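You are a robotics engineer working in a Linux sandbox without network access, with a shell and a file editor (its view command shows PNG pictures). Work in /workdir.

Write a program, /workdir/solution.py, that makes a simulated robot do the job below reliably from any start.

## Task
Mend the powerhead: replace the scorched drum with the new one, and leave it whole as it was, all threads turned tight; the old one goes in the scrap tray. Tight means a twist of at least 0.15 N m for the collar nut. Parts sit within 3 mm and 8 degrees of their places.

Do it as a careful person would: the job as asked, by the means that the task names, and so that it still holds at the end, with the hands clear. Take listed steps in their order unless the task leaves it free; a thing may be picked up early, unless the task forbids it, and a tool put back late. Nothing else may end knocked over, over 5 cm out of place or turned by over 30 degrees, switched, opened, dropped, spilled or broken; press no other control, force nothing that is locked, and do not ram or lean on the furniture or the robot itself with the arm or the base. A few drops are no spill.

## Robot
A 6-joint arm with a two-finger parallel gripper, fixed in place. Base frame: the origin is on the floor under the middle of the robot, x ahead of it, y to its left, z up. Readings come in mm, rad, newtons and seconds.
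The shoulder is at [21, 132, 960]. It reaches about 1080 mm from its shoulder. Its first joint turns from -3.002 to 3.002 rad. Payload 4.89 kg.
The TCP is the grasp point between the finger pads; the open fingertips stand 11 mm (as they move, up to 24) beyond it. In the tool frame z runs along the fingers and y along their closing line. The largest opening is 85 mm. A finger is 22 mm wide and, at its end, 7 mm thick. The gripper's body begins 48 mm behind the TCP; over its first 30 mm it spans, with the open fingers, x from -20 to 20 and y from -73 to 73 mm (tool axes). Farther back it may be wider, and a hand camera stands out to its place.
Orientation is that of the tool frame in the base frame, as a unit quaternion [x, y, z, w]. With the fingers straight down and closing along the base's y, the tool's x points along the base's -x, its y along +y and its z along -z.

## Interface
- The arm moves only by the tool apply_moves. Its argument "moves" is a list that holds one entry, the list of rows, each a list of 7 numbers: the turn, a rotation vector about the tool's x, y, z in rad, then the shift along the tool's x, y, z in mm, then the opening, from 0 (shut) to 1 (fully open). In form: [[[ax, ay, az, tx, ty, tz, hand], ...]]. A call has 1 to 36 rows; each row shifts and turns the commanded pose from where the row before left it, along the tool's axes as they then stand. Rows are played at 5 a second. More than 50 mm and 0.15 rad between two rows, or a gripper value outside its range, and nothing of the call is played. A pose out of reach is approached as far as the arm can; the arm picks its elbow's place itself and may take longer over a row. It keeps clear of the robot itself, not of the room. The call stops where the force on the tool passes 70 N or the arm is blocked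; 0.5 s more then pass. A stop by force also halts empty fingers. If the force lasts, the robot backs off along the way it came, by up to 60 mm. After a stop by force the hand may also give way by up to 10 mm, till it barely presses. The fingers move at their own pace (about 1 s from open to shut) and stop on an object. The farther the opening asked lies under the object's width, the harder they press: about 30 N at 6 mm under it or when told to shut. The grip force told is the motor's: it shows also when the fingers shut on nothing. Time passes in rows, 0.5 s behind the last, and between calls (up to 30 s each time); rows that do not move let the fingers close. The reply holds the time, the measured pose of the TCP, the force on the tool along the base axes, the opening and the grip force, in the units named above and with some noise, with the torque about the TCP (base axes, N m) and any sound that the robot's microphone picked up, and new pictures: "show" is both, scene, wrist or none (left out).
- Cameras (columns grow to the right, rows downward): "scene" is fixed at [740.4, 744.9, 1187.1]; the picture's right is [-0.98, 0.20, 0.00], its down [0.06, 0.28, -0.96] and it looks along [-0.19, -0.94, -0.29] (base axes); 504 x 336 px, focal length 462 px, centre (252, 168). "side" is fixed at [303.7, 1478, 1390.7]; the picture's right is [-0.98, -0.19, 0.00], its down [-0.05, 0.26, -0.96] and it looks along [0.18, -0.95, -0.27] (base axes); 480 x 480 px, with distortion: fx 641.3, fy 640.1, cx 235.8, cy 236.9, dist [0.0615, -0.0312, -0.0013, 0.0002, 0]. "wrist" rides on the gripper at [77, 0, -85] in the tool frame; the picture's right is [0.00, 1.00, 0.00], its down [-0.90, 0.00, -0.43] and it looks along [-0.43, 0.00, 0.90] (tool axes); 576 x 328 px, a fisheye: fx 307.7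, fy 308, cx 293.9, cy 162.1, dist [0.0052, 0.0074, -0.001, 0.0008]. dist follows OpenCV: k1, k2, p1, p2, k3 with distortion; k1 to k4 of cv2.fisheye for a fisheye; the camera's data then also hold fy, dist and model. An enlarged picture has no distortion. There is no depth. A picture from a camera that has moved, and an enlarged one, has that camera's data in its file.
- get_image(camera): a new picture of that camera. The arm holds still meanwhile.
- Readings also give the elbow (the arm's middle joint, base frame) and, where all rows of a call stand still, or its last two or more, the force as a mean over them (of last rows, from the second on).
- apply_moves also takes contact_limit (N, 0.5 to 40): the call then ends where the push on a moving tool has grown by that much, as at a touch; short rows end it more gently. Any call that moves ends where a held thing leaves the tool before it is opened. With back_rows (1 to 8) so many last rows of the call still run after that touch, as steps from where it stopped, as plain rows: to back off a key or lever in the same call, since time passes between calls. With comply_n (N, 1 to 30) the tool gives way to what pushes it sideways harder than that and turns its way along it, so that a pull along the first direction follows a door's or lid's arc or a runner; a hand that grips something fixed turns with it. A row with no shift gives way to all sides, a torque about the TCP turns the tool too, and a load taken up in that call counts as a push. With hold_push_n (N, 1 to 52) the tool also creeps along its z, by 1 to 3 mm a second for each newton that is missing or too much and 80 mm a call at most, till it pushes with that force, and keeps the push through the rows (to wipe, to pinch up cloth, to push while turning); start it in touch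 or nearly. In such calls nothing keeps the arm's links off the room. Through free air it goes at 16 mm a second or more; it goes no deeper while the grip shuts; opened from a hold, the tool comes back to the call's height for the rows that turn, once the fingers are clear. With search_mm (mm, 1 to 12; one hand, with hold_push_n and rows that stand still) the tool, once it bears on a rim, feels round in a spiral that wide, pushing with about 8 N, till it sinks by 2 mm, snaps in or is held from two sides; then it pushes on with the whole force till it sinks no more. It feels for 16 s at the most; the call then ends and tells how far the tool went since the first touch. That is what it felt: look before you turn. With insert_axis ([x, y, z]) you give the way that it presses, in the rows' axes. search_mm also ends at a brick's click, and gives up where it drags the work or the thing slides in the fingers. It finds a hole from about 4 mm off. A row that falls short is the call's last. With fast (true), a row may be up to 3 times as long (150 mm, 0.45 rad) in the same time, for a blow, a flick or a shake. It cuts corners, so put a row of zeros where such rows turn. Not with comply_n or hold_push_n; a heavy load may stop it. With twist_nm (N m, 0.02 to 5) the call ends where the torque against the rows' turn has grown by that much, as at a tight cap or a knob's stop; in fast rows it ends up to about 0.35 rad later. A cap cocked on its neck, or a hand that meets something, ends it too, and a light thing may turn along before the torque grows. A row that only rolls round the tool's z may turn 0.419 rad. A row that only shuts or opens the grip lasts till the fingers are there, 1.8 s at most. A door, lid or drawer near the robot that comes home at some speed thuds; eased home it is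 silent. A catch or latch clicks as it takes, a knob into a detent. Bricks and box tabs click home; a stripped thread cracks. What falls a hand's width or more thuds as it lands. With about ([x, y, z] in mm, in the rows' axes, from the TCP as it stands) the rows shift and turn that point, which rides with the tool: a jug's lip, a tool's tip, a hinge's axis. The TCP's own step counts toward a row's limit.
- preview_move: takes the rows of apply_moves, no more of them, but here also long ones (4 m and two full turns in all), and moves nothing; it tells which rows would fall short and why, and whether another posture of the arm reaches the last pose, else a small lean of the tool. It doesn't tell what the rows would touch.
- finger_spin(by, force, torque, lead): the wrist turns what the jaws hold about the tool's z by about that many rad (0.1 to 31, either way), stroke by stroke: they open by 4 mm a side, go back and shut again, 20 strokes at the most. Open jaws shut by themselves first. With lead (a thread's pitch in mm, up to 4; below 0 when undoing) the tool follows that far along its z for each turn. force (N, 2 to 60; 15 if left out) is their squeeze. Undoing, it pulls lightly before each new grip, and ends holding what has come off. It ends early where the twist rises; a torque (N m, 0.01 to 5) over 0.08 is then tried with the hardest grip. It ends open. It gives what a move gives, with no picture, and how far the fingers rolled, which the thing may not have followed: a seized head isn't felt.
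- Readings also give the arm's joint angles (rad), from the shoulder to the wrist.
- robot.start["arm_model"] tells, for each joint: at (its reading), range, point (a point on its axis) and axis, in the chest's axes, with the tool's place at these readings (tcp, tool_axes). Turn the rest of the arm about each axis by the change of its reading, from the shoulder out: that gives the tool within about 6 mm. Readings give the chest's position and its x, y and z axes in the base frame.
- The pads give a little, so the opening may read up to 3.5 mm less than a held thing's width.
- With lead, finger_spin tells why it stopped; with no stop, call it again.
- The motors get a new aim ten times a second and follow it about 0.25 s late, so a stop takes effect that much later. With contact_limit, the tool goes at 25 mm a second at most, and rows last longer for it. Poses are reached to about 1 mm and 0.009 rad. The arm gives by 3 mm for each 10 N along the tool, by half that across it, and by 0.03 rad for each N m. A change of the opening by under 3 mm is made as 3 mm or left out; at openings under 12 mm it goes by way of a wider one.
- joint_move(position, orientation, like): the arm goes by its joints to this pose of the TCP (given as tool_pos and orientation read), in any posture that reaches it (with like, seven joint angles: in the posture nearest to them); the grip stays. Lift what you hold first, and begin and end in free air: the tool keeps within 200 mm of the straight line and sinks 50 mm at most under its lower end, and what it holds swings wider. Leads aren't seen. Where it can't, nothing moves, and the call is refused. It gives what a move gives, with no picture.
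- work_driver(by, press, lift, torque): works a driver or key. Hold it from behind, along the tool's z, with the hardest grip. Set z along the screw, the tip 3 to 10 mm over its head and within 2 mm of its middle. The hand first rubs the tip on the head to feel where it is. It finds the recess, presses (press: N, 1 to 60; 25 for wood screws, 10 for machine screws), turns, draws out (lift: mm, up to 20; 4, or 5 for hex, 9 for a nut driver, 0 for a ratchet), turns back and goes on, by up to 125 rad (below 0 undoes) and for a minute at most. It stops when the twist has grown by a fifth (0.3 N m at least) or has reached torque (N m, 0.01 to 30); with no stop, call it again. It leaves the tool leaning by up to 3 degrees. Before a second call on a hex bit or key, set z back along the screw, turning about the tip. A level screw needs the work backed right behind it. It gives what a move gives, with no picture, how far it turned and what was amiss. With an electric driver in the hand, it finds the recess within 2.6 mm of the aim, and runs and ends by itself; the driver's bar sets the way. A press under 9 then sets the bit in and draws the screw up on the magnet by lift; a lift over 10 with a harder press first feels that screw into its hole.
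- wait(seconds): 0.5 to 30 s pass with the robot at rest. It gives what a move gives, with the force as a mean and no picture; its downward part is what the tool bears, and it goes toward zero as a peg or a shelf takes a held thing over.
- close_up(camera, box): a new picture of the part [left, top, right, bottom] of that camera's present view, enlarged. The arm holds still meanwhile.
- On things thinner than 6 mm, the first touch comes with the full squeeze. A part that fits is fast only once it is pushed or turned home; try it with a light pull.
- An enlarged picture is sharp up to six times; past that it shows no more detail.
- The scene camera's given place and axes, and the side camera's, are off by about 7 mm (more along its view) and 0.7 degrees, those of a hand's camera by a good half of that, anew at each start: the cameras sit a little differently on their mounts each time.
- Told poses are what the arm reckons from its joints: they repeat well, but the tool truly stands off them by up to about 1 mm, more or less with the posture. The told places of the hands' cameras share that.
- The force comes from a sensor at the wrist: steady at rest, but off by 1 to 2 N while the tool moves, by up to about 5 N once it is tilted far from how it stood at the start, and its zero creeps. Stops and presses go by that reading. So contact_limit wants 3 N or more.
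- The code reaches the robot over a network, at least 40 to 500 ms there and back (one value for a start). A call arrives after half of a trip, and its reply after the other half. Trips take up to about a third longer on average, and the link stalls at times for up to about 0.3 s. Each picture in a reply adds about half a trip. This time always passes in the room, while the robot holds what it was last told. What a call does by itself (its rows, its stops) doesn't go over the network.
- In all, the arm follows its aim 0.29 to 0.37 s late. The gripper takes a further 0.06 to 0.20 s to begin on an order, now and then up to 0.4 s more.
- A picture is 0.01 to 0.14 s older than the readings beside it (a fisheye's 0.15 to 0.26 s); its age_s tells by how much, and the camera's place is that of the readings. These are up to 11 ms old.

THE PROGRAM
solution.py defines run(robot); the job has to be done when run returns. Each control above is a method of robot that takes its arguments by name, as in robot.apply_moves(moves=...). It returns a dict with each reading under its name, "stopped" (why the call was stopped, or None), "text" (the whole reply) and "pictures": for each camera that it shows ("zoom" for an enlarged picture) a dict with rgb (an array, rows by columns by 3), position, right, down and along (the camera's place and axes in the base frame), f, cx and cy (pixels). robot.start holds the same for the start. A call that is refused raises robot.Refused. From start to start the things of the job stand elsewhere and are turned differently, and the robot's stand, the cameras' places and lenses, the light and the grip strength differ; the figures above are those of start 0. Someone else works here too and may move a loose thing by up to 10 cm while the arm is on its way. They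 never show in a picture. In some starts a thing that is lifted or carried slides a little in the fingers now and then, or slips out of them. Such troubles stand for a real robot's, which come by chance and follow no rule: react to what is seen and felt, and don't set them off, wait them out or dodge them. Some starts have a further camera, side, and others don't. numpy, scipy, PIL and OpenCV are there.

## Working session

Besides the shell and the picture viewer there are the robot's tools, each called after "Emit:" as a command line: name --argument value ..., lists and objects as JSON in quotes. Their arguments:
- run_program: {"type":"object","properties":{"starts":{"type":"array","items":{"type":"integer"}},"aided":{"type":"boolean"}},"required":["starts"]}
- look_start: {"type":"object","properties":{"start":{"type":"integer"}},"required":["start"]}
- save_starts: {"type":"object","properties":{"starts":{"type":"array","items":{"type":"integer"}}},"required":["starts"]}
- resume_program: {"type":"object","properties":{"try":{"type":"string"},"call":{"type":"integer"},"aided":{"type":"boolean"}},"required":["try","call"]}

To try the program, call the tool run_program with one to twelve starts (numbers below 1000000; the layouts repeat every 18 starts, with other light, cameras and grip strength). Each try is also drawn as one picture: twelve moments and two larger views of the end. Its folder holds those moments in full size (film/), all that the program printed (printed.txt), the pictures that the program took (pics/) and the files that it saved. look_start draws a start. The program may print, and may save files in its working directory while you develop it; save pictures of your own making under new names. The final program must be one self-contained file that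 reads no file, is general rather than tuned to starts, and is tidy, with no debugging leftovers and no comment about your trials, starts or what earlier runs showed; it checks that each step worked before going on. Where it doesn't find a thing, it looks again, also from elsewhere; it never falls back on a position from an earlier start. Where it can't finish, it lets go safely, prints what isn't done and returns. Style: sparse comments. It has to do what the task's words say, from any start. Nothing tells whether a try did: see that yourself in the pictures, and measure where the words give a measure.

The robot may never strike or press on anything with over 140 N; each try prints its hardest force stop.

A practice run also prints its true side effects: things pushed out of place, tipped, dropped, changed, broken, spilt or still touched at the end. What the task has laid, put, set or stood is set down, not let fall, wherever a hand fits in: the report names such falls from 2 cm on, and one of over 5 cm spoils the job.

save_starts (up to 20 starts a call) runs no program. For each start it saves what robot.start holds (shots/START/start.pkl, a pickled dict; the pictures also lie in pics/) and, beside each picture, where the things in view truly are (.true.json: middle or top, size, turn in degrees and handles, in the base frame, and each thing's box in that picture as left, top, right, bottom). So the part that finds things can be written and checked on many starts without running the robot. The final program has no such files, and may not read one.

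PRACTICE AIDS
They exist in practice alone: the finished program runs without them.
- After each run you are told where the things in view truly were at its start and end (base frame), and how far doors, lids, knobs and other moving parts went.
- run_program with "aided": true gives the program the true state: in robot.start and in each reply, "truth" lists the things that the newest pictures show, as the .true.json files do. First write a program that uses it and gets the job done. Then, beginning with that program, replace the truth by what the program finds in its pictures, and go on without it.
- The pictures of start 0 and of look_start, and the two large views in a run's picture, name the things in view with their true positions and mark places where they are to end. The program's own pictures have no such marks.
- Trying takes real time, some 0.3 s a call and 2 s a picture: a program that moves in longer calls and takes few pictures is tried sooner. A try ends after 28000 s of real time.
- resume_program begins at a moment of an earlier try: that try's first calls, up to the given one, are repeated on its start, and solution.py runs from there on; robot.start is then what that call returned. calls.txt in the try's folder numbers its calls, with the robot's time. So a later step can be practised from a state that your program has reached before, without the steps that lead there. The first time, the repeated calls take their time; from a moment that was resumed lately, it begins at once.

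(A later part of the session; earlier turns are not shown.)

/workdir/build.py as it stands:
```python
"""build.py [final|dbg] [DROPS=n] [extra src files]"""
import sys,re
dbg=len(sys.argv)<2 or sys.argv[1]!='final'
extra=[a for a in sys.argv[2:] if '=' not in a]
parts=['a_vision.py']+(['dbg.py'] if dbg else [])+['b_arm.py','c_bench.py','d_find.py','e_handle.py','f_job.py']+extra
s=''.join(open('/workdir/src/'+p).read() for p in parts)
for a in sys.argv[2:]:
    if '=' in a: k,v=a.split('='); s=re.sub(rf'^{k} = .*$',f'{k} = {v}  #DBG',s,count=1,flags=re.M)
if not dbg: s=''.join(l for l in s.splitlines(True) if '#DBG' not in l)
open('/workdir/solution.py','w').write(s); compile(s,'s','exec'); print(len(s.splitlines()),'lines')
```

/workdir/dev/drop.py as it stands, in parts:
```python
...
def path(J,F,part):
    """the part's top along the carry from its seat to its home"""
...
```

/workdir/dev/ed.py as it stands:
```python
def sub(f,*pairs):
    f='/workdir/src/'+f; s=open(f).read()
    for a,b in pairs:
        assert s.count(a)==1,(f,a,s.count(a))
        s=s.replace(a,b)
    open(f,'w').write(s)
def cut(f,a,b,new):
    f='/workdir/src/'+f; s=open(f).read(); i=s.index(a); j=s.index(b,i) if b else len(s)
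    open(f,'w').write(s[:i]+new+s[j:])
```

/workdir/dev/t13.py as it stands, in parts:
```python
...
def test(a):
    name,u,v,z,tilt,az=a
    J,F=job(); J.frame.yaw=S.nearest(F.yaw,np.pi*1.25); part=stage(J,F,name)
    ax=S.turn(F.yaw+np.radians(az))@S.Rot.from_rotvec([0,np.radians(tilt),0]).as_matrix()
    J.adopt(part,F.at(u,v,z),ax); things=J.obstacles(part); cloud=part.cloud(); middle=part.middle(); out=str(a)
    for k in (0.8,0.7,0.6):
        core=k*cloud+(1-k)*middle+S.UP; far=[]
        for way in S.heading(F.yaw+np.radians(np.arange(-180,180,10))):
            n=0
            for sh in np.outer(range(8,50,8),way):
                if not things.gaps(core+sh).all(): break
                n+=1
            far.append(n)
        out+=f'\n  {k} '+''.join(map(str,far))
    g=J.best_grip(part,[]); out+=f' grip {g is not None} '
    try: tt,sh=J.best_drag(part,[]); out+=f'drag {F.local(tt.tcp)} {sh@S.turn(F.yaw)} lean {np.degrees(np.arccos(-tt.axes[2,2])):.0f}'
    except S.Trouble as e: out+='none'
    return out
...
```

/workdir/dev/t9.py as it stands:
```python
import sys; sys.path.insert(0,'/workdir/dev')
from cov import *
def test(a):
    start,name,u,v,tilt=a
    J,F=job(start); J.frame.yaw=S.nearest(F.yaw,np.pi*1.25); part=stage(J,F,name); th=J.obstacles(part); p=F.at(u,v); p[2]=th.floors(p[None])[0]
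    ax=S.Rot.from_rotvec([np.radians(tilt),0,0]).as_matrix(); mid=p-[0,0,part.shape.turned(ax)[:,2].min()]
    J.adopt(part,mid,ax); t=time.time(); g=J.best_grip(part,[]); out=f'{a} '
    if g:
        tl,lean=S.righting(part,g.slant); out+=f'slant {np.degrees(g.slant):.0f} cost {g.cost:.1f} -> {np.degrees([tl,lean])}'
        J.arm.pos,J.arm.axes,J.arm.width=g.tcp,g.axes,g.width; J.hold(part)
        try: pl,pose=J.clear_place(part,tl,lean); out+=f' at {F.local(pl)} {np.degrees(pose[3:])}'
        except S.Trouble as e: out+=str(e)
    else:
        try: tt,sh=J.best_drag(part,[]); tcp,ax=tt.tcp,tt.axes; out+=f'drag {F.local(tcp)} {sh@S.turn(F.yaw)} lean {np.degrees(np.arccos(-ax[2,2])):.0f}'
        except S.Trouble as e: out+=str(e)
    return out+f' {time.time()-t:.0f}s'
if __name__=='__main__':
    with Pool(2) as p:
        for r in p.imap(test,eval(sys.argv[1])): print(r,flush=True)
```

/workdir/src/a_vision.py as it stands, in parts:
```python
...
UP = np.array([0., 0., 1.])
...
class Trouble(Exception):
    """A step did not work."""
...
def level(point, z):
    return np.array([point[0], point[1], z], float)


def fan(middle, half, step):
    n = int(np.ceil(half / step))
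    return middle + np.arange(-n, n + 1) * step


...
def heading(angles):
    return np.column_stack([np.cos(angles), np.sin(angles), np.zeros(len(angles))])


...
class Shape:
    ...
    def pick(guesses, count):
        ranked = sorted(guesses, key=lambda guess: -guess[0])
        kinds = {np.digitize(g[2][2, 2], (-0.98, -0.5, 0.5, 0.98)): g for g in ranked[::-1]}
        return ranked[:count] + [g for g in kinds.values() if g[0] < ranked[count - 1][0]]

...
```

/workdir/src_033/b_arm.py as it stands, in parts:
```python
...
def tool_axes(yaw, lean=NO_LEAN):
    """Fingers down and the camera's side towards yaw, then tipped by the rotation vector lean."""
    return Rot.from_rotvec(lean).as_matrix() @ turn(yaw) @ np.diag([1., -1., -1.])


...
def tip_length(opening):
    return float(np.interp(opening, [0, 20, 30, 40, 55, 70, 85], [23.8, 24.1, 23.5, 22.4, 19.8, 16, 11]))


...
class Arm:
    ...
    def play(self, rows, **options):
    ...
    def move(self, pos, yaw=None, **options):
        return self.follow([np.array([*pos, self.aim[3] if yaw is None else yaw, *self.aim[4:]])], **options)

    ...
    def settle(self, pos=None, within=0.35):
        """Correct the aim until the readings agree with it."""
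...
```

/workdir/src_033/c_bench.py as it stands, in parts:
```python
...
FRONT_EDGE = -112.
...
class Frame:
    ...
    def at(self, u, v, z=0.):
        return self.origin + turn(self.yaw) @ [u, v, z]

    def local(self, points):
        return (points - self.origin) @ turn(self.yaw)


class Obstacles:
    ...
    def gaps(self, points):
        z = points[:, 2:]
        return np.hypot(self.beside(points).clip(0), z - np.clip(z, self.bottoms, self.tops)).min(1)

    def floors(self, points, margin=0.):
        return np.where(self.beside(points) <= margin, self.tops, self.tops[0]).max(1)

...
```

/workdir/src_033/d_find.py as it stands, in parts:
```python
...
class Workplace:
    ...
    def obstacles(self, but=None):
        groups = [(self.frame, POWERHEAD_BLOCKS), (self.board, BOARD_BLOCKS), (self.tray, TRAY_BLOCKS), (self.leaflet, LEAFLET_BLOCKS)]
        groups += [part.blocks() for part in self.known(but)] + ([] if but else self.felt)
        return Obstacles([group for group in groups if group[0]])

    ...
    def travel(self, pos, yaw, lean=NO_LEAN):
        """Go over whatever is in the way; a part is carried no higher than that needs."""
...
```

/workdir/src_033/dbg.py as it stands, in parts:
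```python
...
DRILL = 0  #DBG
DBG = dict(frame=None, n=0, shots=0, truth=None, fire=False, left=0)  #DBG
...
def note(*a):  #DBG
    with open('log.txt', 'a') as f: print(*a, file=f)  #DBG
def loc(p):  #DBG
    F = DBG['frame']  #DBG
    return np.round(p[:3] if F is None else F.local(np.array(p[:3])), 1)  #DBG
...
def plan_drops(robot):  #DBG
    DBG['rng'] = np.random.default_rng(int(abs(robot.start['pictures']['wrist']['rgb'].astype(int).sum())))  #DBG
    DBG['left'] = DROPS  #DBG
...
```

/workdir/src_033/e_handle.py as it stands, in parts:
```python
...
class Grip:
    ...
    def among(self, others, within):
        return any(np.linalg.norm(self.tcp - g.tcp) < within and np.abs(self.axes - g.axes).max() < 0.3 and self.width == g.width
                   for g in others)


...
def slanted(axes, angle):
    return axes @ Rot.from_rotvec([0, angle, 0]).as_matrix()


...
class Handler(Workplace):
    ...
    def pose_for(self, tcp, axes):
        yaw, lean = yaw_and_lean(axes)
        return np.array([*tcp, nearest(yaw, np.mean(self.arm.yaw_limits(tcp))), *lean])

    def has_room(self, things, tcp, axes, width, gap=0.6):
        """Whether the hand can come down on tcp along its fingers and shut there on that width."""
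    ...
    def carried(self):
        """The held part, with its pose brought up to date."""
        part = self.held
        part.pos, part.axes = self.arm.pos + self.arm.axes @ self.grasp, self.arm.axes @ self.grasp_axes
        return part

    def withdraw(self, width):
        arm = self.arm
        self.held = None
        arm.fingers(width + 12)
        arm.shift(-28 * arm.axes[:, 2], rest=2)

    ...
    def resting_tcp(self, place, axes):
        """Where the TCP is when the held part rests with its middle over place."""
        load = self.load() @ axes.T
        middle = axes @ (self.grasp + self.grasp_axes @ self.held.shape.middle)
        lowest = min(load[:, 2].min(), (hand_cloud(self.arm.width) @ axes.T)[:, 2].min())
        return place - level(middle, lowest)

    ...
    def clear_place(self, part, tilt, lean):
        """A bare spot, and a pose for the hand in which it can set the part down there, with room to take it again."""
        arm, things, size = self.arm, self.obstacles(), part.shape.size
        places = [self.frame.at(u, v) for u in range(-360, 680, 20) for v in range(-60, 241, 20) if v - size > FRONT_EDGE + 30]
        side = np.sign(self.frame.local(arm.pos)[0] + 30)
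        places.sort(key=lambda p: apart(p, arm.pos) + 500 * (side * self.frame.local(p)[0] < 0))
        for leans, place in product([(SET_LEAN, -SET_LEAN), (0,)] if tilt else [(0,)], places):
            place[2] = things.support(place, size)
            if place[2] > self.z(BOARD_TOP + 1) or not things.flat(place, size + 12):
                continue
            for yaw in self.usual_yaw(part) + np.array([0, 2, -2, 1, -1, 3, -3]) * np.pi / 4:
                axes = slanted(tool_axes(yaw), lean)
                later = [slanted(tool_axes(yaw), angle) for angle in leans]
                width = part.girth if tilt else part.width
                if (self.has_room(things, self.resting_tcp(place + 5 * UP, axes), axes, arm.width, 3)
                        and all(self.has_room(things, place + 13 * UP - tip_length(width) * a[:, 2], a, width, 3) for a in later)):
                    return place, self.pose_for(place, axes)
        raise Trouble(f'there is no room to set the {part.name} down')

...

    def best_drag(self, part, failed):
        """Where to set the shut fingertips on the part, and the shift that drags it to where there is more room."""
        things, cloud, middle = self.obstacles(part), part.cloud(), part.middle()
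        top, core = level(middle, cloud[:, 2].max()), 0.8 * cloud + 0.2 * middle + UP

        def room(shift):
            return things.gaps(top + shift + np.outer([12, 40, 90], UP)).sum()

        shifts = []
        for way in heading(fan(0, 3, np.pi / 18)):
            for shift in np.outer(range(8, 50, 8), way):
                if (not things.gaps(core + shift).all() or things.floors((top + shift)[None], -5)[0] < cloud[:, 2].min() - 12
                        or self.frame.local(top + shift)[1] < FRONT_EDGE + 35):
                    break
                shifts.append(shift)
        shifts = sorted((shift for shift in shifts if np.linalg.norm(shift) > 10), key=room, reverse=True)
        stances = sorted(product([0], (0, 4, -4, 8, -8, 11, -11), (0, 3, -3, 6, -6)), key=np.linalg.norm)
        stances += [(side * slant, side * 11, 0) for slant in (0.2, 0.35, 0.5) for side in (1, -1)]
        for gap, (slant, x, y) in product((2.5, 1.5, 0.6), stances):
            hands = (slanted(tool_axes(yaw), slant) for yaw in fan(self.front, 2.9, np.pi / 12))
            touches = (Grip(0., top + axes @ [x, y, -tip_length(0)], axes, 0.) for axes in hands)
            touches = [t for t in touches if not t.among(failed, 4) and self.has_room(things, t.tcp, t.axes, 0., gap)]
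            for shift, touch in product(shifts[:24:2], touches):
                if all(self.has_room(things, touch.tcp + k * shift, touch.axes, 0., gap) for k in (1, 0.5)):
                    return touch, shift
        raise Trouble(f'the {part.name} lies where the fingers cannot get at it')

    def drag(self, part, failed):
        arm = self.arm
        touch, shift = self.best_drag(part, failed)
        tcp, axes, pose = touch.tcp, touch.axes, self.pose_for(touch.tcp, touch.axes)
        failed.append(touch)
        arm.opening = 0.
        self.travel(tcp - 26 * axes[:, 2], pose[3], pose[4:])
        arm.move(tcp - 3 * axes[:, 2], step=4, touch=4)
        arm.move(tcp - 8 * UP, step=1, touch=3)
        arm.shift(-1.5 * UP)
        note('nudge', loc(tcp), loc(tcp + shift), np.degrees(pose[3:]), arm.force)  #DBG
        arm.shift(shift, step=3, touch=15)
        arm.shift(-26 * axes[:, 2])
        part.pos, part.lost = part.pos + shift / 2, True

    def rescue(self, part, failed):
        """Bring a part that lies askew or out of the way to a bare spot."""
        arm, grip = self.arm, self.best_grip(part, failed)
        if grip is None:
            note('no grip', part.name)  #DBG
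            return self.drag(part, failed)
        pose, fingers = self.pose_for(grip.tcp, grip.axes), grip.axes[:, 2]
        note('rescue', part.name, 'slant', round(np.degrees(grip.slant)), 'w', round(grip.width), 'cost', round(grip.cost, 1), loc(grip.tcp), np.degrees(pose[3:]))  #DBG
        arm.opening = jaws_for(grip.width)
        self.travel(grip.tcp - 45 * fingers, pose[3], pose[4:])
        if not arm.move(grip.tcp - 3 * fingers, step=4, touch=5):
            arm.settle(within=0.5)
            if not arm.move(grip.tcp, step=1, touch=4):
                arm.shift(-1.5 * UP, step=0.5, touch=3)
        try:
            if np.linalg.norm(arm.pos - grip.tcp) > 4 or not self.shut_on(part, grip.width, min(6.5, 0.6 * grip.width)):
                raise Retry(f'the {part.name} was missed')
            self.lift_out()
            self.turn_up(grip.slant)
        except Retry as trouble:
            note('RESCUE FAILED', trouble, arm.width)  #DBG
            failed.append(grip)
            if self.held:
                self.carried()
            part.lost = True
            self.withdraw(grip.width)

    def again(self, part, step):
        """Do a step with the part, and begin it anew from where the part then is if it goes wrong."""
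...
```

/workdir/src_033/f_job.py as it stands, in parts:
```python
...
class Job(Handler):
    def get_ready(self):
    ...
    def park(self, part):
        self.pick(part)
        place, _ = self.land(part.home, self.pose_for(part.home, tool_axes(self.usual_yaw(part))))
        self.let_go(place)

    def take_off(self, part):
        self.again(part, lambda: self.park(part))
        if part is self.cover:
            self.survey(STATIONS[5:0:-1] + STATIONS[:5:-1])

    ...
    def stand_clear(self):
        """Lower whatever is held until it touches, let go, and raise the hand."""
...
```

```bash
cd /workdir && python3 - <<'E'
import sys; sys.path.insert(0,'dev')
from ed import *
cut('e_handle.py',"    def best_drag(self, part, failed):","    def rescue(self, part, failed):",'''    def best_drag(self, part, failed):
        """Where to set the shut fingertips on the part, and the shift that drags it to where there is more room."""
        things, cloud, middle = self.obstacles(part), part.cloud(), part.middle()
        top, core = level(middle, cloud[:, 2].max()), 0.5 * (cloud + middle) + UP
        shifts = []
        for way in heading(fan(0, 3, np.pi / 18)):
            for shift in np.outer(range(8, 50, 8), way):
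                if (not things.gaps(core + shift).all() or things.floors((top + shift)[None], -8)[0] < cloud[:, 2].min() - 12
                        or self.frame.local(top + shift)[1] < FRONT_EDGE + 35):
                    break
                shifts.append(shift)
        touches = []
        stances = [*product([0], (0, 4, -4, 8, -8, 11, -11), (0, 3, -3, 6, -6))]
        stances += [(side * slant, side * 11, 0) for slant in (0.2, 0.35, 0.5) for side in (1, -1)]
        for (slant, x, y), yaw in product(stances, fan(self.front, 2.9, np.pi / 12)):
            axes = slanted(tool_axes(yaw), slant)
            touches.append(Grip(np.hypot(x, 1.5 * y) / 4, top + axes @ [x, y, -tip_length(0)], axes, 0.))
        touches.sort(key=lambda touch: touch.cost)
        touches = list(islice((t for t in touches if not t.among(failed, 4) and self.has_room(things, t.tcp, t.axes, 0.)), 60))
        if not touches or not shifts:
            raise Trouble(f'the {part.name} lies where the fingers cannot get at it')
        shift = max(shifts, key=lambda shift: things.gaps(top + shift + np.outer([0, 12, 40], UP)).sum())

        def ease(touch):
            return sum(self.has_room(things, touch.tcp + k * shift, touch.axes, 0., gap)
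                       for k, gap in ((0, 1.5), (0, 2.5), (0.25, 0.6), (0.5, 0.6), (1, 0.6))) - touch.cost

        return max(touches, key=ease), shift

    def drag(self, part, failed):
        arm = self.arm
        touch, shift = self.best_drag(part, failed)
        tcp, axes, pose = touch.tcp, touch.axes, self.pose_for(touch.tcp, touch.axes)
        failed.append(touch)
        arm.opening = 0.
        self.travel(tcp - 26 * axes[:, 2], pose[3], pose[4:])
        arm.settle(within=0.5)
        if not arm.move(tcp - 3 * axes[:, 2], step=4, touch=4):
            arm.move(tcp - 8 * UP, step=1, touch=3)
        note('nudge', loc(tcp), loc(tcp + shift), np.degrees(pose[3:]), 'from', loc(arm.pos), arm.force)  #DBG
        count = int(np.linalg.norm(shift) / 2)
        arm.play([[0, 0, 0, *(shift @ axes / count), 0]] * count, hold_push_n=5., comply_n=7., insert_axis=(-UP @ axes).tolist())
        note('nudged to', loc(arm.pos), np.degrees(arm.pose[3:]), arm.force, arm.stopped)  #DBG
        arm.aim = arm.pose.copy()
        part.pos, part.lost = part.pos + level(arm.pos - tcp, 0) * 0.7, True
        arm.shift(-26 * arm.axes[:, 2])

''')
E
cat > src/z_crev.txt <<'E'


def run(robot):
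    """practice: let collar, washer and sprocket fall beside the drum, and recover"""
    job = Job(robot)
    DBG['job'] = job; plan_drops(robot)
    job.get_ready()
    rng, arm = DBG['rng'], job.arm
    for part in (job.nuts[1], job.nuts[0], job.cover):
        job.take_off(part)
    for part, rounds in zip((job.collar, job.washer, job.sprocket), DRILL):
        try:
            job.again(part, lambda: job.pick(part))
            for k in range(rounds):
                angle = rng.choice([0.7, 0.55, 0.3, 0.1, 0.5]) + rng.uniform(-0.1, 0.1)
                note('===== crevice', part.name, round(angle, 2))
                job.again(part, lambda: job.pick(part))
                place = job.frame.at(*(heading([angle])[0, :2] * rng.uniform(43, 48)), 135)
                job.travel(job.resting_tcp(place, tool_axes(job.front)), job.front)
                job.carried().lost = True
                job.withdraw(part.width)
                job.again(part, lambda: job.park(part))
                note('RECOVERED')
            if job.held: job.again(part, lambda: job.park(part))
        except Trouble as trouble:
            note('STOP', trouble)
            if job.held: job.withdraw(job.arm.width)
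            part.lost = False
    job.stand_clear()
E
sed -i 's/^        for way in S.heading.*/        for way in []:/; s/for k in (0.8,0.7,0.6)/for k in ()/' dev/t13.py; time python3 dev/t13.py; python3 build.py dbg z_crev.txt "DRILL=(3,3,3)"
```

```text
('sprocket', 37.3, 20.4, 99.3, 43, 33) grip False drag [ 37.3  20.4 138.6] [-3.4  7.3  0. ] lean 0
('sprocket', 33, 23.9, 99.6, 48, 40) grip False drag [ 33.   23.9 139.7] [8.  0.7 0. ] lean 0
('collar', 35, 26, 90.5, 0, 0) grip False drag [ 37.9  26.8 119.8] [ 7.7 -2.1  0. ] lean 0
('collar', 31, 29, 90.5, 0, 0) grip False drag [ 39.   29.  119.8] [13.1 -9.2  0. ] lean 0
('collar', 41, 25, 90.5, 0, 0) grip False drag [ 41.   25.  119.8] [ 3.4 -7.3  0. ] lean 0
('washer', 45.4, 12.2, 97, 45, 15) grip False drag [ 45.4  12.2 133.3] [ -4.3 -47.8   0. ] lean 0
('washer', 44, 22, 95, 31, 30) grip False drag [ 44.   22.  128.8] [ -4.3 -47.8   0. ] lean 0
('collar', -35.7, 17.2, 94, 90, -25) grip False drag [-33.9  17.2 129.1] [0.7 8.  0. ] lean 29
1830 lines
real	0m29.454s
user	0m54.842s
sys	0m1.925s
```

```bash
cd /workdir && python3 - <<'E'
import sys; sys.path.insert(0,'dev')
from ed import *
sub('e_handle.py',("""        shift = max(shifts, key=lambda shift: things.gaps(top + shift + np.outer([0, 12, 40], UP)).sum())
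""","""        around = middle + (part.shape.size + 8) * heading(fan(0, 3, np.pi / 18))
        shift = max(shifts, key=lambda s: (things.floors(around + s, 5) < middle[2]).mean() + min(np.linalg.norm(s), 32) / 100)
"""))
E
python3 dev/t13.py
```

```text
('sprocket', 37.3, 20.4, 99.3, 43, 33) grip False drag [ 37.3  20.4 138.6] [ 10.1 -21.8   0. ] lean 0
('sprocket', 33, 23.9, 99.6, 48, 40) grip False drag [ 33.   23.9 139.7] [14.5  6.7  0. ] lean 0
('collar', 35, 26, 90.5, 0, 0) grip False drag [ 43.   26.  119.8] [ 12.3 -46.4   0. ] lean 0
('collar', 31, 29, 90.5, 0, 0) grip False drag [ 39.   29.  119.8] [ 20.2 -43.5   0. ] lean 0
('collar', 41, 25, 90.5, 0, 0) grip False drag [ 41.   25.  119.8] [ 12.3 -46.4   0. ] lean 0
('washer', 45.4, 12.2, 97, 45, 15) grip False drag [ 45.4  12.2 133.3] [  4.1 -47.8   0. ] lean 0
('washer', 44, 22, 95, 31, 30) grip False drag [ 44.   22.  128.8] [  4.1 -47.8   0. ] lean 0
('collar', -35.7, 17.2, 94, 90, -25) grip False drag [-33.9  17.2 129.1] [-4.1 15.5  0. ] lean 29
```

```bash
cd /workdir && python3 build.py dbg z_crev.txt "DRILL=(3,3,3)"
```

```text
1831 lines
```

Emit:
run_program --starts '[36,38,41,44]' --aided true

```text
start 36: the program ran to its end; ended at 723 s after 341 calls; force stops 1, the hardest at 82 N; side effects: none; picture: runs/034_start36/film.png
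truly, at the start (base frame, mm): new drum middle [746.0, -3.0, 734.0], turned 161.0 degrees; clutch cover middle [586.0, -241.0, 846.0], turned -135.0 degrees; collar nut middle [564.0, -263.0, 859.0], turned -135.0 degrees; collar nut middle [530.0, -297.0, 859.0], turned -135.0 degrees; scorched drum middle [619.0, -209.0, 821.0], turned -135.0 degrees; scrap tray top [841.0, -113.0, 724.0], turned -135.0 degrees; scrap tray middle [841.0, -113.0, 734.0], turned -135.0 degrees; clutch leaflet middle [730.0, -444.0, 853.0], turned -129.0 degrees
truly, at the end (base frame, mm): new drum middle [746.0, -3.0, 734.0], turned 161.0 degrees; rim sprocket middle [428.0, -410.0, 734.0], turned -15.0 degrees; cup washer middle [601.0, -254.0, 808.0], turned -123.0 degrees; clutch cover middle [243.0, -619.0, 740.0], turned -135.0 degrees; retaining collar middle [538.0, -174.0, 728.0], turned -162.0 degrees; collar nut middle [353.0, -416.0, 736.0], turned 164.0 degrees; collar nut middle [313.0, -476.0, 726.0], turned 164.0 degrees; scorched drum middle [619.0, -208.0, 821.0], turned -135.0 degrees; scrap tray top [841.0, -113.0, 724.0], turned -135.0 degrees; clutch parts board middle [410.0, -396.0, 729.0], turned -135.0 degrees; clutch leaflet middle [730.0, -444.0, 853.0], turned -129.0 degrees

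start 38: the program ran to its end; ended at 1540 s after 703 calls; force stops 8, the hardest at 77 N; side effects: none; picture: runs/034_start38/film.png
truly, at the start (base frame, mm): new drum middle [843.0, -69.0, 734.0], turned 47.0 degrees; rim sprocket middle [690.0, -279.0, 829.0], turned -135.0 degrees; clutch cover middle [657.0, -312.0, 846.0], turned -135.0 degrees; collar nut middle [635.0, -334.0, 859.0], turned -135.0 degrees; collar nut middle [601.0, -367.0, 859.0], turned -135.0 degrees; scorched drum middle [690.0, -279.0, 821.0], turned -135.0 degrees; scrap tray top [912.0, -183.0, 724.0], turned -135.0 degrees
truly, at the end (base frame, mm): new drum middle [843.0, -69.0, 734.0], turned 47.0 degrees; rim sprocket middle [499.0, -480.0, 734.0], turned 105.0 degrees; cup washer middle [670.0, -322.0, 808.0], turned -60.0 degrees; clutch cover middle [315.0, -691.0, 740.0], turned -135.0 degrees; retaining collar middle [460.0, -525.0, 735.0], turned -37.0 degrees; collar nut middle [423.0, -487.0, 736.0], turned 166.0 degrees; collar nut middle [385.0, -547.0, 726.0], turned 165.0 degrees; scorched drum middle [690.0, -279.0, 822.0], turned -155.0 degrees; scrap tray top [912.0, -183.0, 724.0], turned -135.0 degrees; clutch parts board middle [480.0, -466.0, 729.0], turned -134.0 degrees; clutch leaflet middle [776.0, -502.0, 853.0], turned -143.0 degrees

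start 41: the program ran to its end; ended at 1141 s after 521 calls; force stops 1, the hardest at 75 N; side effects: none; picture: runs/034_start41/film.png
truly, at the start (base frame, mm): new drum middle [793.0, -188.0, 734.0], turned 53.0 degrees; clutch cover middle [551.0, -488.0, 846.0], turned -135.0 degrees; collar nut middle [529.0, -510.0, 859.0], turned -135.0 degrees; collar nut middle [495.0, -544.0, 859.0], turned -135.0 degrees; scorched drum middle [584.0, -456.0, 821.0], turned -135.0 degrees; scrap tray top [806.0, -360.0, 724.0], turned -135.0 degrees
truly, at the end (base frame, mm): new drum middle [793.0, -188.0, 734.0], turned 53.0 degrees; rim sprocket middle [597.0, -612.0, 724.0], turned 45.0 degrees; cup washer middle [322.0, -768.0, 723.0], turned -30.0 degrees; clutch cover middle [205.0, -867.0, 740.0], turned -135.0 degrees; retaining collar middle [640.0, -569.0, 725.0], turned 157.0 degrees; collar nut middle [317.0, -664.0, 736.0], turned 164.0 degrees; collar nut middle [277.0, -724.0, 726.0], turned 164.0 degrees; scorched drum middle [584.0, -456.0, 821.0], turned 178.0 degrees; scrap tray top [806.0, -360.0, 724.0], turned -135.0 degrees; clutch leaflet middle [807.0, -619.0, 853.0], turned -133.0 degrees; clutch parts board middle [375.0, -643.0, 729.0], turned -135.0 degrees; scrap tray middle [806.0, -360.0, 734.0], turned -135.0 degrees

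start 44: the program ran to its end; ended at 1792 s after 845 calls; force stops 11, the hardest at 78 N; side effects: none; picture: runs/034_start44/film.png
truly, at the start (base frame, mm): new drum middle [715.0, -110.0, 734.0], turned 159.0 degrees; rim sprocket middle [619.0, -279.0, 829.0], turned -135.0 degrees; clutch cover middle [586.0, -312.0, 846.0], turned -135.0 degrees; collar nut middle [564.0, -334.0, 859.0], turned -135.0 degrees; collar nut middle [530.0, -367.0, 859.0], turned -135.0 degrees; scorched drum middle [619.0, -279.0, 821.0], turned -135.0 degrees; scrap tray top [842.0, -184.0, 724.0], turned -135.0 degrees; clutch parts board middle [410.0, -467.0, 729.0], turned -135.0 degrees; clutch leaflet middle [713.0, -486.0, 853.0], turned -136.0 degrees
truly, at the end (base frame, mm): new drum middle [715.0, -110.0, 734.0], turned 159.0 degrees; rim sprocket middle [428.0, -479.0, 734.0], turned 45.0 degrees; cup washer middle [598.0, -322.0, 808.0], turned -150.0 degrees; clutch cover middle [246.0, -690.0, 740.0], turned -135.0 degrees; retaining collar middle [390.0, -524.0, 735.0], turned -58.0 degrees; collar nut middle [352.0, -486.0, 736.0], turned 165.0 degrees; collar nut middle [317.0, -549.0, 726.0], turned 165.0 degrees; scorched drum middle [619.0, -279.0, 822.0], turned 161.0 degrees; scrap tray top [842.0, -184.0, 724.0], turned -135.0 degrees; clutch parts board middle [410.0, -466.0, 729.0], turned -134.0 degrees; clutch leaflet middle [713.0, -486.0, 853.0], turned -136.0 degrees
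```

```bash
cd /workdir; for s in 36 38 41 44; do echo == $s; grep -E "^(=====|rescue|RESCUE|nudge|STOP|RECOV|inspect)" runs/034_start$s/log.txt | awk '/^inspect/{l=$0;next} {if(l&&($1=="nudge"||$1=="rescue"||$1=="STOP")){sub(/.*tilt/,"  est tilt",l); sub(/z\[.*/,"",l); printf "%s | ",l; l=""} print}' | sed -e 's/retaining collar//; s/cup washer//; s/rim sprocket//; s/  */ /g' | cut -c1-200 | head -22; done
```

```text
== 36
===== crevice 0.71
 est tilt 75 T[ 32.4 -81.8 7.9] y-162 t90 | STOP the lies where the fingers cannot get at it
===== crevice 0.41
 est tilt 12 T[43.3 21.5 87.9] y-122 t0 | STOP the was not found
===== crevice 0.56
 est tilt 78 T[ 44.8 20.1 103.9] y146 t102 | nudge [ 45.1 20.6 145.5] [ 49.4 -27.2 145.5] [-15.21 0. -0. 0. ] from [ 45.2 20.8 145.9] [0.1 0.5 0.4]
nudged to [ 49.7 -26.4 139. ] [-14.95 -0.1 0.13 0. ] [0.2 0.8 0.6] 
 est tilt 31 T[ 40.6 3.1 103.9] y-96 t32 | rescue slant -14 w 36 cost -8.1 [ 47.9 3.8 124.6] [ 50.01 12.89 -10.94 0. ]
RECOVERED
===== crevice 0.26
RECOVERED
===== crevice 0.1
 est tilt 31 T[ 40.6 3.1 103.9] y164 t32 | rescue slant 15 w 36 cost -1.2 [ 47.5 4.2 119.9] [ 50.81 35.74 -29.13 0. ]
RECOVERED
== 38
===== crevice 0.19
 est tilt 1 T[43. 7.9 89.7] y-134 t0 | rescue slant 0 w 18 cost -2.3 [ 45.7 8.4 110.6] [224.89 0. -0. 0. ]
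RECOVERED
===== crevice 0.47
 est tilt 81 T[35.1 25.6 92.7] y-20 t90 | nudge [ 39.3 23.8 126. ] [ 51.8 -22.5 126. ] [164.89 0. -0. 0. ] from [ 39.7 23.8 125.4] [-0.2 -0.4 1.2]
nudged to [ 48.5 -19.8 122.8] [165.52 0.04 -0.58 0. ] [12.6 2.8 5. ] 
 est tilt 90 T[40.8 12.8 92.7] y159 t90 | nudge [ 42.9 14.4 125.5] [ 47.2 -33.4 125.5] [-15.11 0. -0. 0. ] from [ 43.3 14.3 125.3] [-0.2 -0.3 1.3]
nudged to [ 48.1 -32.8 120.6] [-15.06 0.03 0.23 -0. ] [-0.2 -0.1 0.4] 
 est tilt 90 T[46.5 -8.4 92.7] y-36 t90 | nudge [ 44.7 -11.6 125.7] [ 34.5 -50.3 125.7] [104.89 0. -0. 0. ] from [ 45.1 -11.3 125.2] [-0.4 -0.4 1.6]
nudged to [ 34.2 -48.8 119.1] [104.95 -0.18 0.14 0. ] [-0.5 -0.2 0.8] 
 est tilt 90 T[ 49.4 -22.5 92.7] y-43 t90 | rescue slant -90 w 18 cost -0.2 [ 46.2 -22.5 112.7] [47.39 -0.31 0.28 0. ]
RECOVERED
===== crevice 0.72
 est tilt 90 T[ 85.4 20.7 113.7] y-13 t90 | rescue slant -90 w 18 cost -0.3 [ 85.2 20.8 134.1] [76.58 -0.4 0.1 0. ]
RECOVERED
===== crevice 0.01
 est tilt 62 T[40.1 3.7 98.7] y-168 t62 | rescue slant -15 w 30 cost -0.2 [ 48.8 4.5 118. ] [ 53.19 37.58 -28.13 0. ]
RECOVERED
===== crevice 0.58
 est tilt 2 T[43.6 22.8 87.7] y-67 t0 | nudge [ 43. 23.1 114.3] [ 47.3 -24.7 114.3] [-15.11 0. -0. 0. ] from [ 43. 23.8 110.7] [-0.5 -0.3 1. ]
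nudged to [ 44.8 11.6 111.3] [-14.61 -2.46 -2.92 0. ] [ 4.5 -3.6 -2.2] stopped in row 20: the force on the tool passed its limit at 75 N (the readings are from after the stop); the commanded pose is n
 est tilt 11 T[45.1 14.3 87.7] y-62 t2 | nudge [ 44.7 14.6 117.4] [ 49. -33.2 117.4] [149.89 0. -0. 0. ] from [ 44.4 15. 111.1] [ 0.5 -0.4 2. ]
== 41
===== crevice 0.47
 est tilt 2 T[34.6 26.2 90.2] y-123 t0 | nudge [ 42.9 26.1 119.8] [ 55.4 -20.2 119.8] [224.94 0. -0. 0. ] from [ 43.1 26.1 119.6] [ 0.3 -0.4 1.1]
nudged to [ 47.9 -18.7 112.6] [223.9 0.17 -0.42 0. ] [11.8 3.1 1.3] 
 est tilt 1 T[38.2 21.3 90.2] y-132 t0 | nudge [ 41.2 22.4 119.8] [ 53.7 -23.9 119.8] [239.94 0. -0. 0. ] from [ 41.4 22.3 119.8] [-0.3 -0.1 0.9]
nudged to [ 47.2 -22.4 113.7] [240. 0.3 -0.75 0. ] [13.8 3.5 2.7] 
 est tilt 1 T[41.7 9.2 90.2] y-137 t0 | nudge [ 43.2 14.4 119.8] [ 47.5 -33.4 119.8] [-30.06 0. -0. 0. ] from [ 43.1 14.4 119.6] [-0.1 -0.4 0.8]
nudged to [ 44.8 -5. 122.5] [-18.58 1.43 8.02 -0. ] [ 0.3 -0.3 0.4] stopped in row 20: the force on the tool passed its limit at 75 N (the readings are from after the stop); the commanded pose is now 
 est tilt 1 T[ 45.3 -12.7 90.2] y-130 t0 | nudge [ 44.6 -12.3 119.8] [ 41.9 -44.2 119.8] [29.94 0. -0. 0. ] from [ 44.2 -12.8 119.6] [ 0.5 -0.6 0.9]
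nudged to [ 40.9 -44.6 115.9] [29.91 0. -0. 0. ] [ 0.3 -0.9 0.1] 
 est tilt 1 T[ 43.9 -21.2 90.2] y-128 t0 | nudge [ 43.4 -21.3 119.8] [ 37.2 -44.5 119.8] [119.94 0. -0. 0. ] from [ 44. -20.9 119.6] [ 0.1 -0.1 0.7]
nudged to [ 37.5 -44.4 119.8] [119.74 0.14 -0.21 0. ] [ 0.5 -1.8 3.9] 
 est tilt 2 T[ 40.4 -34.6 90.2] y-129 t0 | rescue slant 0 w 18 cost -1.9 [ 39.8 -34.2 112.6] [209.94 0. -0. 0. ]
 est tilt 1 T[ 40.9 121.7 5.2] y157 t0 | rescue slant 0 w 18 cost -9 [ 40.5 121.4 28.9] [134.94 0. -0. 0. ]
 est tilt 1 T[ 40.9 120.3 5.2] y157 t0 | rescue slant 0 w 18 cost -9 [ 40.1 120.1 28.9] [134.94 0. -0. 0. ]
 est tilt 1 T[ 40.9 120.3 5.2] y157 t0 | rescue slant 0 w 18 cost -9 [ 40.1 120.4 28.9] [134.94 0. -0. 0. ]
STOP the could not be picked up
===== crevice 0.08
 est tilt 40 T[46. 5. 96.2] y-161 t38 | rescue slant -45 w 30 cost 0.2 [ 40.9 4.2 118.2] [49.34 -3.89 3.34 0. ]
RECOVERED
===== crevice 0.32
 est tilt 40 T[46. -0.7 96.2] y70 t39 | rescue slant -30 w 30 cost -0.8 [ 46.2 -0.5 115.9] [44.73 6.87 -6.93 0. ]
RECOVERED
== 44
===== crevice 0.44
 est tilt 2 T[43.6 21. 89.8] y-135 t0 | nudge [ 43.6 20.8 119.8] [ 47.5 -27. 119.8] [150.23 0. -0. 0. ] from [ 43.4 20.7 121. ] [ 0.1 -0.1 0.1]
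nudged to [ 46.4 -27.7 120.1] [162.68 3.41 9.46 -0. ] [ 0.5 -0.4 0.7] 
 est tilt 2 T[42.8 6.2 89.8] y-132 t0 | rescue slant 0 w 18 cost -2.3 [ 46.3 6.3 110.6] [225.23 0. -0. 0. ]
RECOVERED
===== crevice 0.27
 est tilt 2 T[42.8 11.8 89.8] y-118 t0 | rescue slant 0 w 18 cost -2.3 [ 46.2 12.2 110.6] [225.23 0. -0. 0. ]
RECOVERED
===== crevice 0.74
 est tilt 1 T[32.3 29.5 89.8] y-80 t0 | nudge [ 43.2 26.9 119.8] [ 55.4 -19.5 119.8] [225.23 0. -0. 0. ] from [ 43.2 27.3 120.1] [ 0.1 -0.2 0.8]
nudged to [ 47.7 -18.1 109.7] [223.94 0.17 -0.43 0. ] [11.9 4.3 0.6] 
 est tilt 62 T[39.3 14. 92.8] y-109 t90 | nudge [ 39.7 13.6 125.5] [ 51.9 -32.8 125.5] [150.23 0. -0. 0. ] from [ 39.9 13.8 125.7] [-0.2 -0.7 0.8]
nudged to [ 52.1 -31.3 123. ] [150.34 0.22 -0.06 0. ] [ 3.1 -0.4 3.7] 
 est tilt 2 | nudge [ 43.6 5.2 122.2] [ 39.2 -42.6 122.2] [150.23 14.22 24.87 -0. ] from [ 43.8 5.5 120.8] [-0.4 -2.1 3.1]
nudged to [ 38.8 -40.9 115.6] [150.35 14.02 24.91 -0. ] [ 0.3 -1.4 3.7] 
RECOVERED
===== crevice 0.52
 est tilt 2 T[42.9 24.6 87.8] y-150 t0 | nudge [ 42.9 24.8 114.3] [ 46.9 -23.1 114.3] [60.23 0. -0. 0. ] from [ 42.9 24.7 111.1] [-0.6 -0.6 0.5]
nudged to [ 45.5 6. 112. ] [58.33 -7.53 -8.41 0. ] [ 4.3 -2.4 -1.2] stopped in row 24: the force on the tool passed its limit at 74 N (the readings are from after the stop); the commanded pose is now 
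 est tilt 12 T[44.2 14.6 88.8] y-150 t2 | nudge [ 44.1 14.9 118.9] [ 48.1 -33. 118.9] [-14.77 0. -0. 0. ] from [ 44. 15.2 111.3] [-0.3 -0.7 2.3]
nudged to [ 44.6 9.6 112.1] [-15.43 -4.5 -5.06 0. ] [ 4.7 -1.8 -3. ] stopped in row 17: the force on the tool passed its limit at 78 N (the readings are from after the stop); the commanded pose is now
 est tilt 12 T[44.2 14.6 88.8] y-151 t2 | nudge [ 44.3 14.5 118.5] [ 48.3 -33.3 118.5] [150.23 0. -0. 0. ] from [ 44.2 14.9 111.6] [-0.1 -0.3 0.6]
```

```bash
cd /workdir && cat > dev/cr.sh <<'E'
for d in runs/$1_start*; do echo == $d; grep -E "^(=====|rescue|RESCUE|nudged|STOP|RECOV|inspect|RETRY)" $d/log.txt | awk '/^inspect/{l=$0;next} /^=====/{printf "\n%s:",$4; first=1; next} {if(first&&l){t=l; sub(/.*T\[/,"[",t); sub(/z\[.*/,"",t); sub(/ y-?[0-9]*/,"",t); printf " %s",t; first=0} if($1=="nudged") printf " drag%s", (/passed its limit/?"!":/stopped/?"'"'"'":""); else if($1=="rescue") printf " grip%s",$5; else if($1=="RESCUE") printf "(x)"; else if($1=="RETRY") printf " retry"; else printf " %s",$0} END{print ""}' | sed -e 's/  */ /g' | cut -c1-210; done
E
bash dev/cr.sh 034; timeout 200 python3 dev/t9.py "[('0','collar',32,-82,90),('0','collar',32,-82,75),('12','collar',32,-82,90),('12','nut',100,-86,0)]"
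```

```text
== runs/034_start36

collar: [ 32.4 -81.8 7.9] t90 STOP the retaining collar lies where the fingers cannot get at it
washer: [43.3 21.5 87.9] t0 STOP the cup washer was not found
sprocket: [ 44.8 20.1 103.9] t102 drag grip-14 RECOVERED
sprocket: [ 43.4 11.6 109.9] t3 retry RECOVERED
sprocket: [ 40.6 3.1 103.9] t32 grip15 RECOVERED
== runs/034_start38

collar: [43. 7.9 89.7] t0 grip0 RECOVERED
collar: [35.1 25.6 92.7] t90 drag drag drag grip-90 RECOVERED
collar: [ 85.4 20.7 113.7] t90 grip-90 RECOVERED
washer: [40.1 3.7 98.7] t62 grip-15 RECOVERED
washer: [43.6 22.8 87.7] t0 drag! drag! drag! drag! drag! drag! drag drag! drag! STOP the cup washer was not found
sprocket: [ 39.4 21.3 102.7] t27 drag grip-30 RECOVERED
sprocket: [ 41.5 13.6 101.7] t35 drag grip-30 RECOVERED
sprocket: [ 40.8 14.3 101.7] t37 drag grip-14 RECOVERED
== runs/034_start41

collar: [34.6 26.2 90.2] t0 drag drag drag! drag drag grip0 grip0 grip0 grip0 STOP the retaining collar could not be picked up
washer: [46. 5. 96.2] t38 grip-45 RECOVERED
washer: [46. -0.7 96.2] t39 grip-30 RECOVERED
washer: [ 44.6 0.8 108.2] t1 RECOVERED
sprocket: [ 45.2 21.3 109.2] t7 grip0 grip14 grip14(x) grip14 grip14 grip14 grip14 STOP the rim sprocket could not be picked up
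== runs/034_start44

collar: [43.6 21. 89.8] t0 drag grip0 RECOVERED
collar: [42.8 11.8 89.8] t0 grip0 RECOVERED
collar: [32.3 29.5 89.8] t0 drag drag drag RECOVERED
washer: [42.9 24.6 87.8] t0 drag! drag! drag! drag! drag! drag! drag! drag drag! drag! drag! drag! STOP the cup washer could not be picked up grip0
sprocket: [ 36.5 21. 103.8] t29 drag grip-15(x) grip30 RECOVERED
sprocket: [ 40. 3.4 103.8] t31 grip0 RECOVERED
sprocket: [ 42.8 16.1 108.8] t1 grip0 RECOVEREDmultiprocessing.pool.RemoteTraceback: 
"""
Traceback (most recent call last):
  File "/workdir/dev/t9.py", line 5, in test
    J,F=job(start); J.frame.yaw=S.nearest(F.yaw,np.pi*1.25); part=stage(J,F,name); th=J.obstacles(part); p=F.at(u,v); p[2]=th.floors(p[None])[0]
        ~~~^^^^^^^
  File "/workdir/dev/cov.py", line 7, in job
    J=S.Job(R); F,_=calib(f'runs/020_start{start}'); J.frame=F
                    ~~~~~^^^^^^^^^^^^^^^^^^^^^^^^^^
  File "/workdir/dev/o.py", line 16, in calib
    o,yaw,mount,marks=pickle.load(open(run+'/calib.pkl','rb')); return S.Frame(o,yaw),mount
                                  ~~~~^^^^^^^^^^^^^^^^^^^^^^^
FileNotFoundError: [Errno 2] No such file or directory: 'runs/020_start0/calib.pkl'
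"""

The above exception was the direct cause of the following exception:

Traceback (most recent call last):
  File "/workdir/dev/t9.py", line 19, in <module>
    for r in p.imap(test,eval(sys.argv[1])): print(r,flush=True)
             ~~~~~~^^^^^^^^^^^^^^^^^^^^^^^^
FileNotFoundError: [Errno 2] No such file or directory: 'runs/020_start0/calib.pkl'
```

```bash
cd /workdir && python3 - <<'E'
import sys; sys.path.insert(0,'dev')
from ed import *
sub('e_handle.py',("""        places = [self.frame.at(u, v) for u in range(-360, 680, 20) for v in range(-60, 241, 20) if v - size > FRONT_EDGE + 30]
""","""        places = [self.frame.at(u, v) for u in (*range(-360, -140, 20), *range(200, 680, 20)) for v in range(-60, 241, 20)
                  if v - size > FRONT_EDGE + 30]
"""),
("""                        or self.frame.local(top + shift)[1] < FRONT_EDGE + 35):""","""                        or self.frame.local(top + shift)[1] < min(FRONT_EDGE + 35, self.frame.local(top)[1])):"""),
("""        arm.play([[0, 0, 0, *(shift @ axes / count), 0]] * count, hold_push_n=5., comply_n=7., insert_axis=(-UP @ axes).tolist())
""","""        arm.play([[0, 0, 0, *(shift @ axes / count), 0]] * count,
                 hold_push_n=5., insert_axis=(-UP @ axes).tolist(), comply_n=7., contact_limit=20.)
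"""))
E
grep "inspect" runs/034_start36/log.txt | head -30 | cut -c1-160 | grep -n "collar" | tail -4; timeout 300 python3 dev/t9.py "[('12','collar',32,-82,90),('12','collar',32,-82,75),('12','nut',100,-86,0),('12','collar',65,-84,0),('12','washer',0,-90,0),('12','collar',-20,-84,90)]"; cd runs/034_start36/pics; ls | grep zoom.png | sed -n 18,40p | tr '\n' ' '
```

```text
3:inspect retaining collar 39 at [  1.7  -7.9 128.1] s=0.15 c=0.16 [ -0.9  -0.3 119. ] tilt 7 T[ 32.4 -81.8   7.9] y-162 t90 z[717.0, 740.0]
4:inspect retaining collar 42 at [-15.6  67.9   5.5] s=-0.23 c=0.23 [-50.3  72.3   8.3] tilt 93 T[ 32.4 -81.8   7.9] y-162 t90 z[717.0, 740.0]
5:inspect retaining collar 47 at [26.1 76.7 85.8] s=0.02 c=0.21 [-10.   63.9  86. ] tilt 80 T[ 32.4 -81.8   7.9] y-162 t90 z[717.0, 740.0]
6:inspect retaining collar 50 at [68.1 77.6 85.8] s=-0.04 c=0.01 [99.  86.8 63.7] tilt 75 T[ 32.4 -81.8   7.9] y-162 t90 z[717.0, 740.0]
('12', 'collar', 32, -82, 90) drag [ 32.  -93.   41.6] [31.9  2.7  0. ] lean 0 5s
('12', 'collar', 32, -82, 75) drag [ 32.  -93.   43.9] [31.9  2.7  0. ] lean 0 5s
('12', 'nut', 100, -86, 0) slant -15 cost -1.1 -> [  0. -15.] at [200.  80.   0.] [ 45.1 -10.6  10.6   0. ] 5s
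('12', 'collar', 65, -84, 0) slant 0 cost -1.6 -> [0. 0.] at [200.  60.   0.] [225.1   0.   -0.    0. ] 5s
('12', 'washer', 0, -90, 0) slant 0 cost -0.9 -> [0. 0.] at [200.  80.   0.] [135.1   0.   -0.    0. ] 4s
('12', 'collar', -20, -84, 90) drag [-20.  -84.   41.6] [31.9  2.7  0. ] lean 0 7s
161_zoom.png 163_zoom.png 166_zoom.png 168_zoom.png 170_zoom.png 172_zoom.png 174_zoom.png 176_zoom.png 183_zoom.png 185_zoom.png 187_zoom.png 189_zoom.png 192_zoom.png 194_zoom.png 198_zoom.png 206_zoom.png 213_zoom.png 215_zoom.png 217_zoom.png 232_zoom.png 235_zoom.png 237_zoom.png 243_zoom.png 
```

```bash
cd /workdir && awk '/===== crevice ret/,/STOP/' runs/034_start36/log.txt | grep -v "^  \[" | cut -c1-170 | sed 's/ T\[.*//' ; grep "^changes" runs/034_start36/log.txt | head -3 | cut -c1-100
```

```text
===== crevice retaining collar 0.71
inspect retaining collar 32 at [35.8 30.9 90.2] s=0.12 c=0.20 [ 18.1  11.9 115.1] tilt 98
changes 33 (30, -40, 240) [[34.0, -81.0], [-15.0, 64.0]] [0.8  0.39]
inspect retaining collar 36 at [ 33.7 -81.9   5.2] s=0.63 c=1.00 [ 33.5 -81.5   7.3] tilt 89
inspect retaining collar 39 at [  1.7  -7.9 128.1] s=0.15 c=0.16 [ -0.9  -0.3 119. ] tilt 7
inspect retaining collar 42 at [-15.6  67.9   5.5] s=-0.23 c=0.23 [-50.3  72.3   8.3] tilt 93
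changes 43 (-20, 120, 300) [] []
changes 44 (120, 120, 300) [[0.0, 87.0], [54.0, 88.0]] [0.19 0.13]
inspect retaining collar 47 at [26.1 76.7 85.8] s=0.02 c=0.21 [-10.   63.9  86. ] tilt 80
inspect retaining collar 50 at [68.1 77.6 85.8] s=-0.04 c=0.01 [99.  86.8 63.7] tilt 75
changes 51 (180, -40, 240) [[30.0, -82.0], [-18.0, 127.0], [102.0, 122.0], [56.0, 122.0], [25.0, 18.0]] [0.78 0.36 0.29 0.29 0.26]
no grip retaining collar
STOP the retaining collar lies where the fingers cannot get at it
changes 33 (30, -40, 240) [[34.0, -81.0], [-15.0, 64.0]] [0.8  0.39] T[ 32.4 -81.8   7.9] y-162 t90 
changes 43 (-20, 120, 300) [] [] T[ 32.4 -81.8   7.9] y-162 t90 z[717.0, 740.0]
changes 44 (120, 120, 300) [[0.0, 87.0], [54.0, 88.0]] [0.19 0.13] T[ 32.4 -81.8   7.9] y-162 t90 z[
```

```bash
cd /workdir && python3 build.py dbg z_crev.txt "DRILL=(3,2,2)"
```

```text
1833 lines
```

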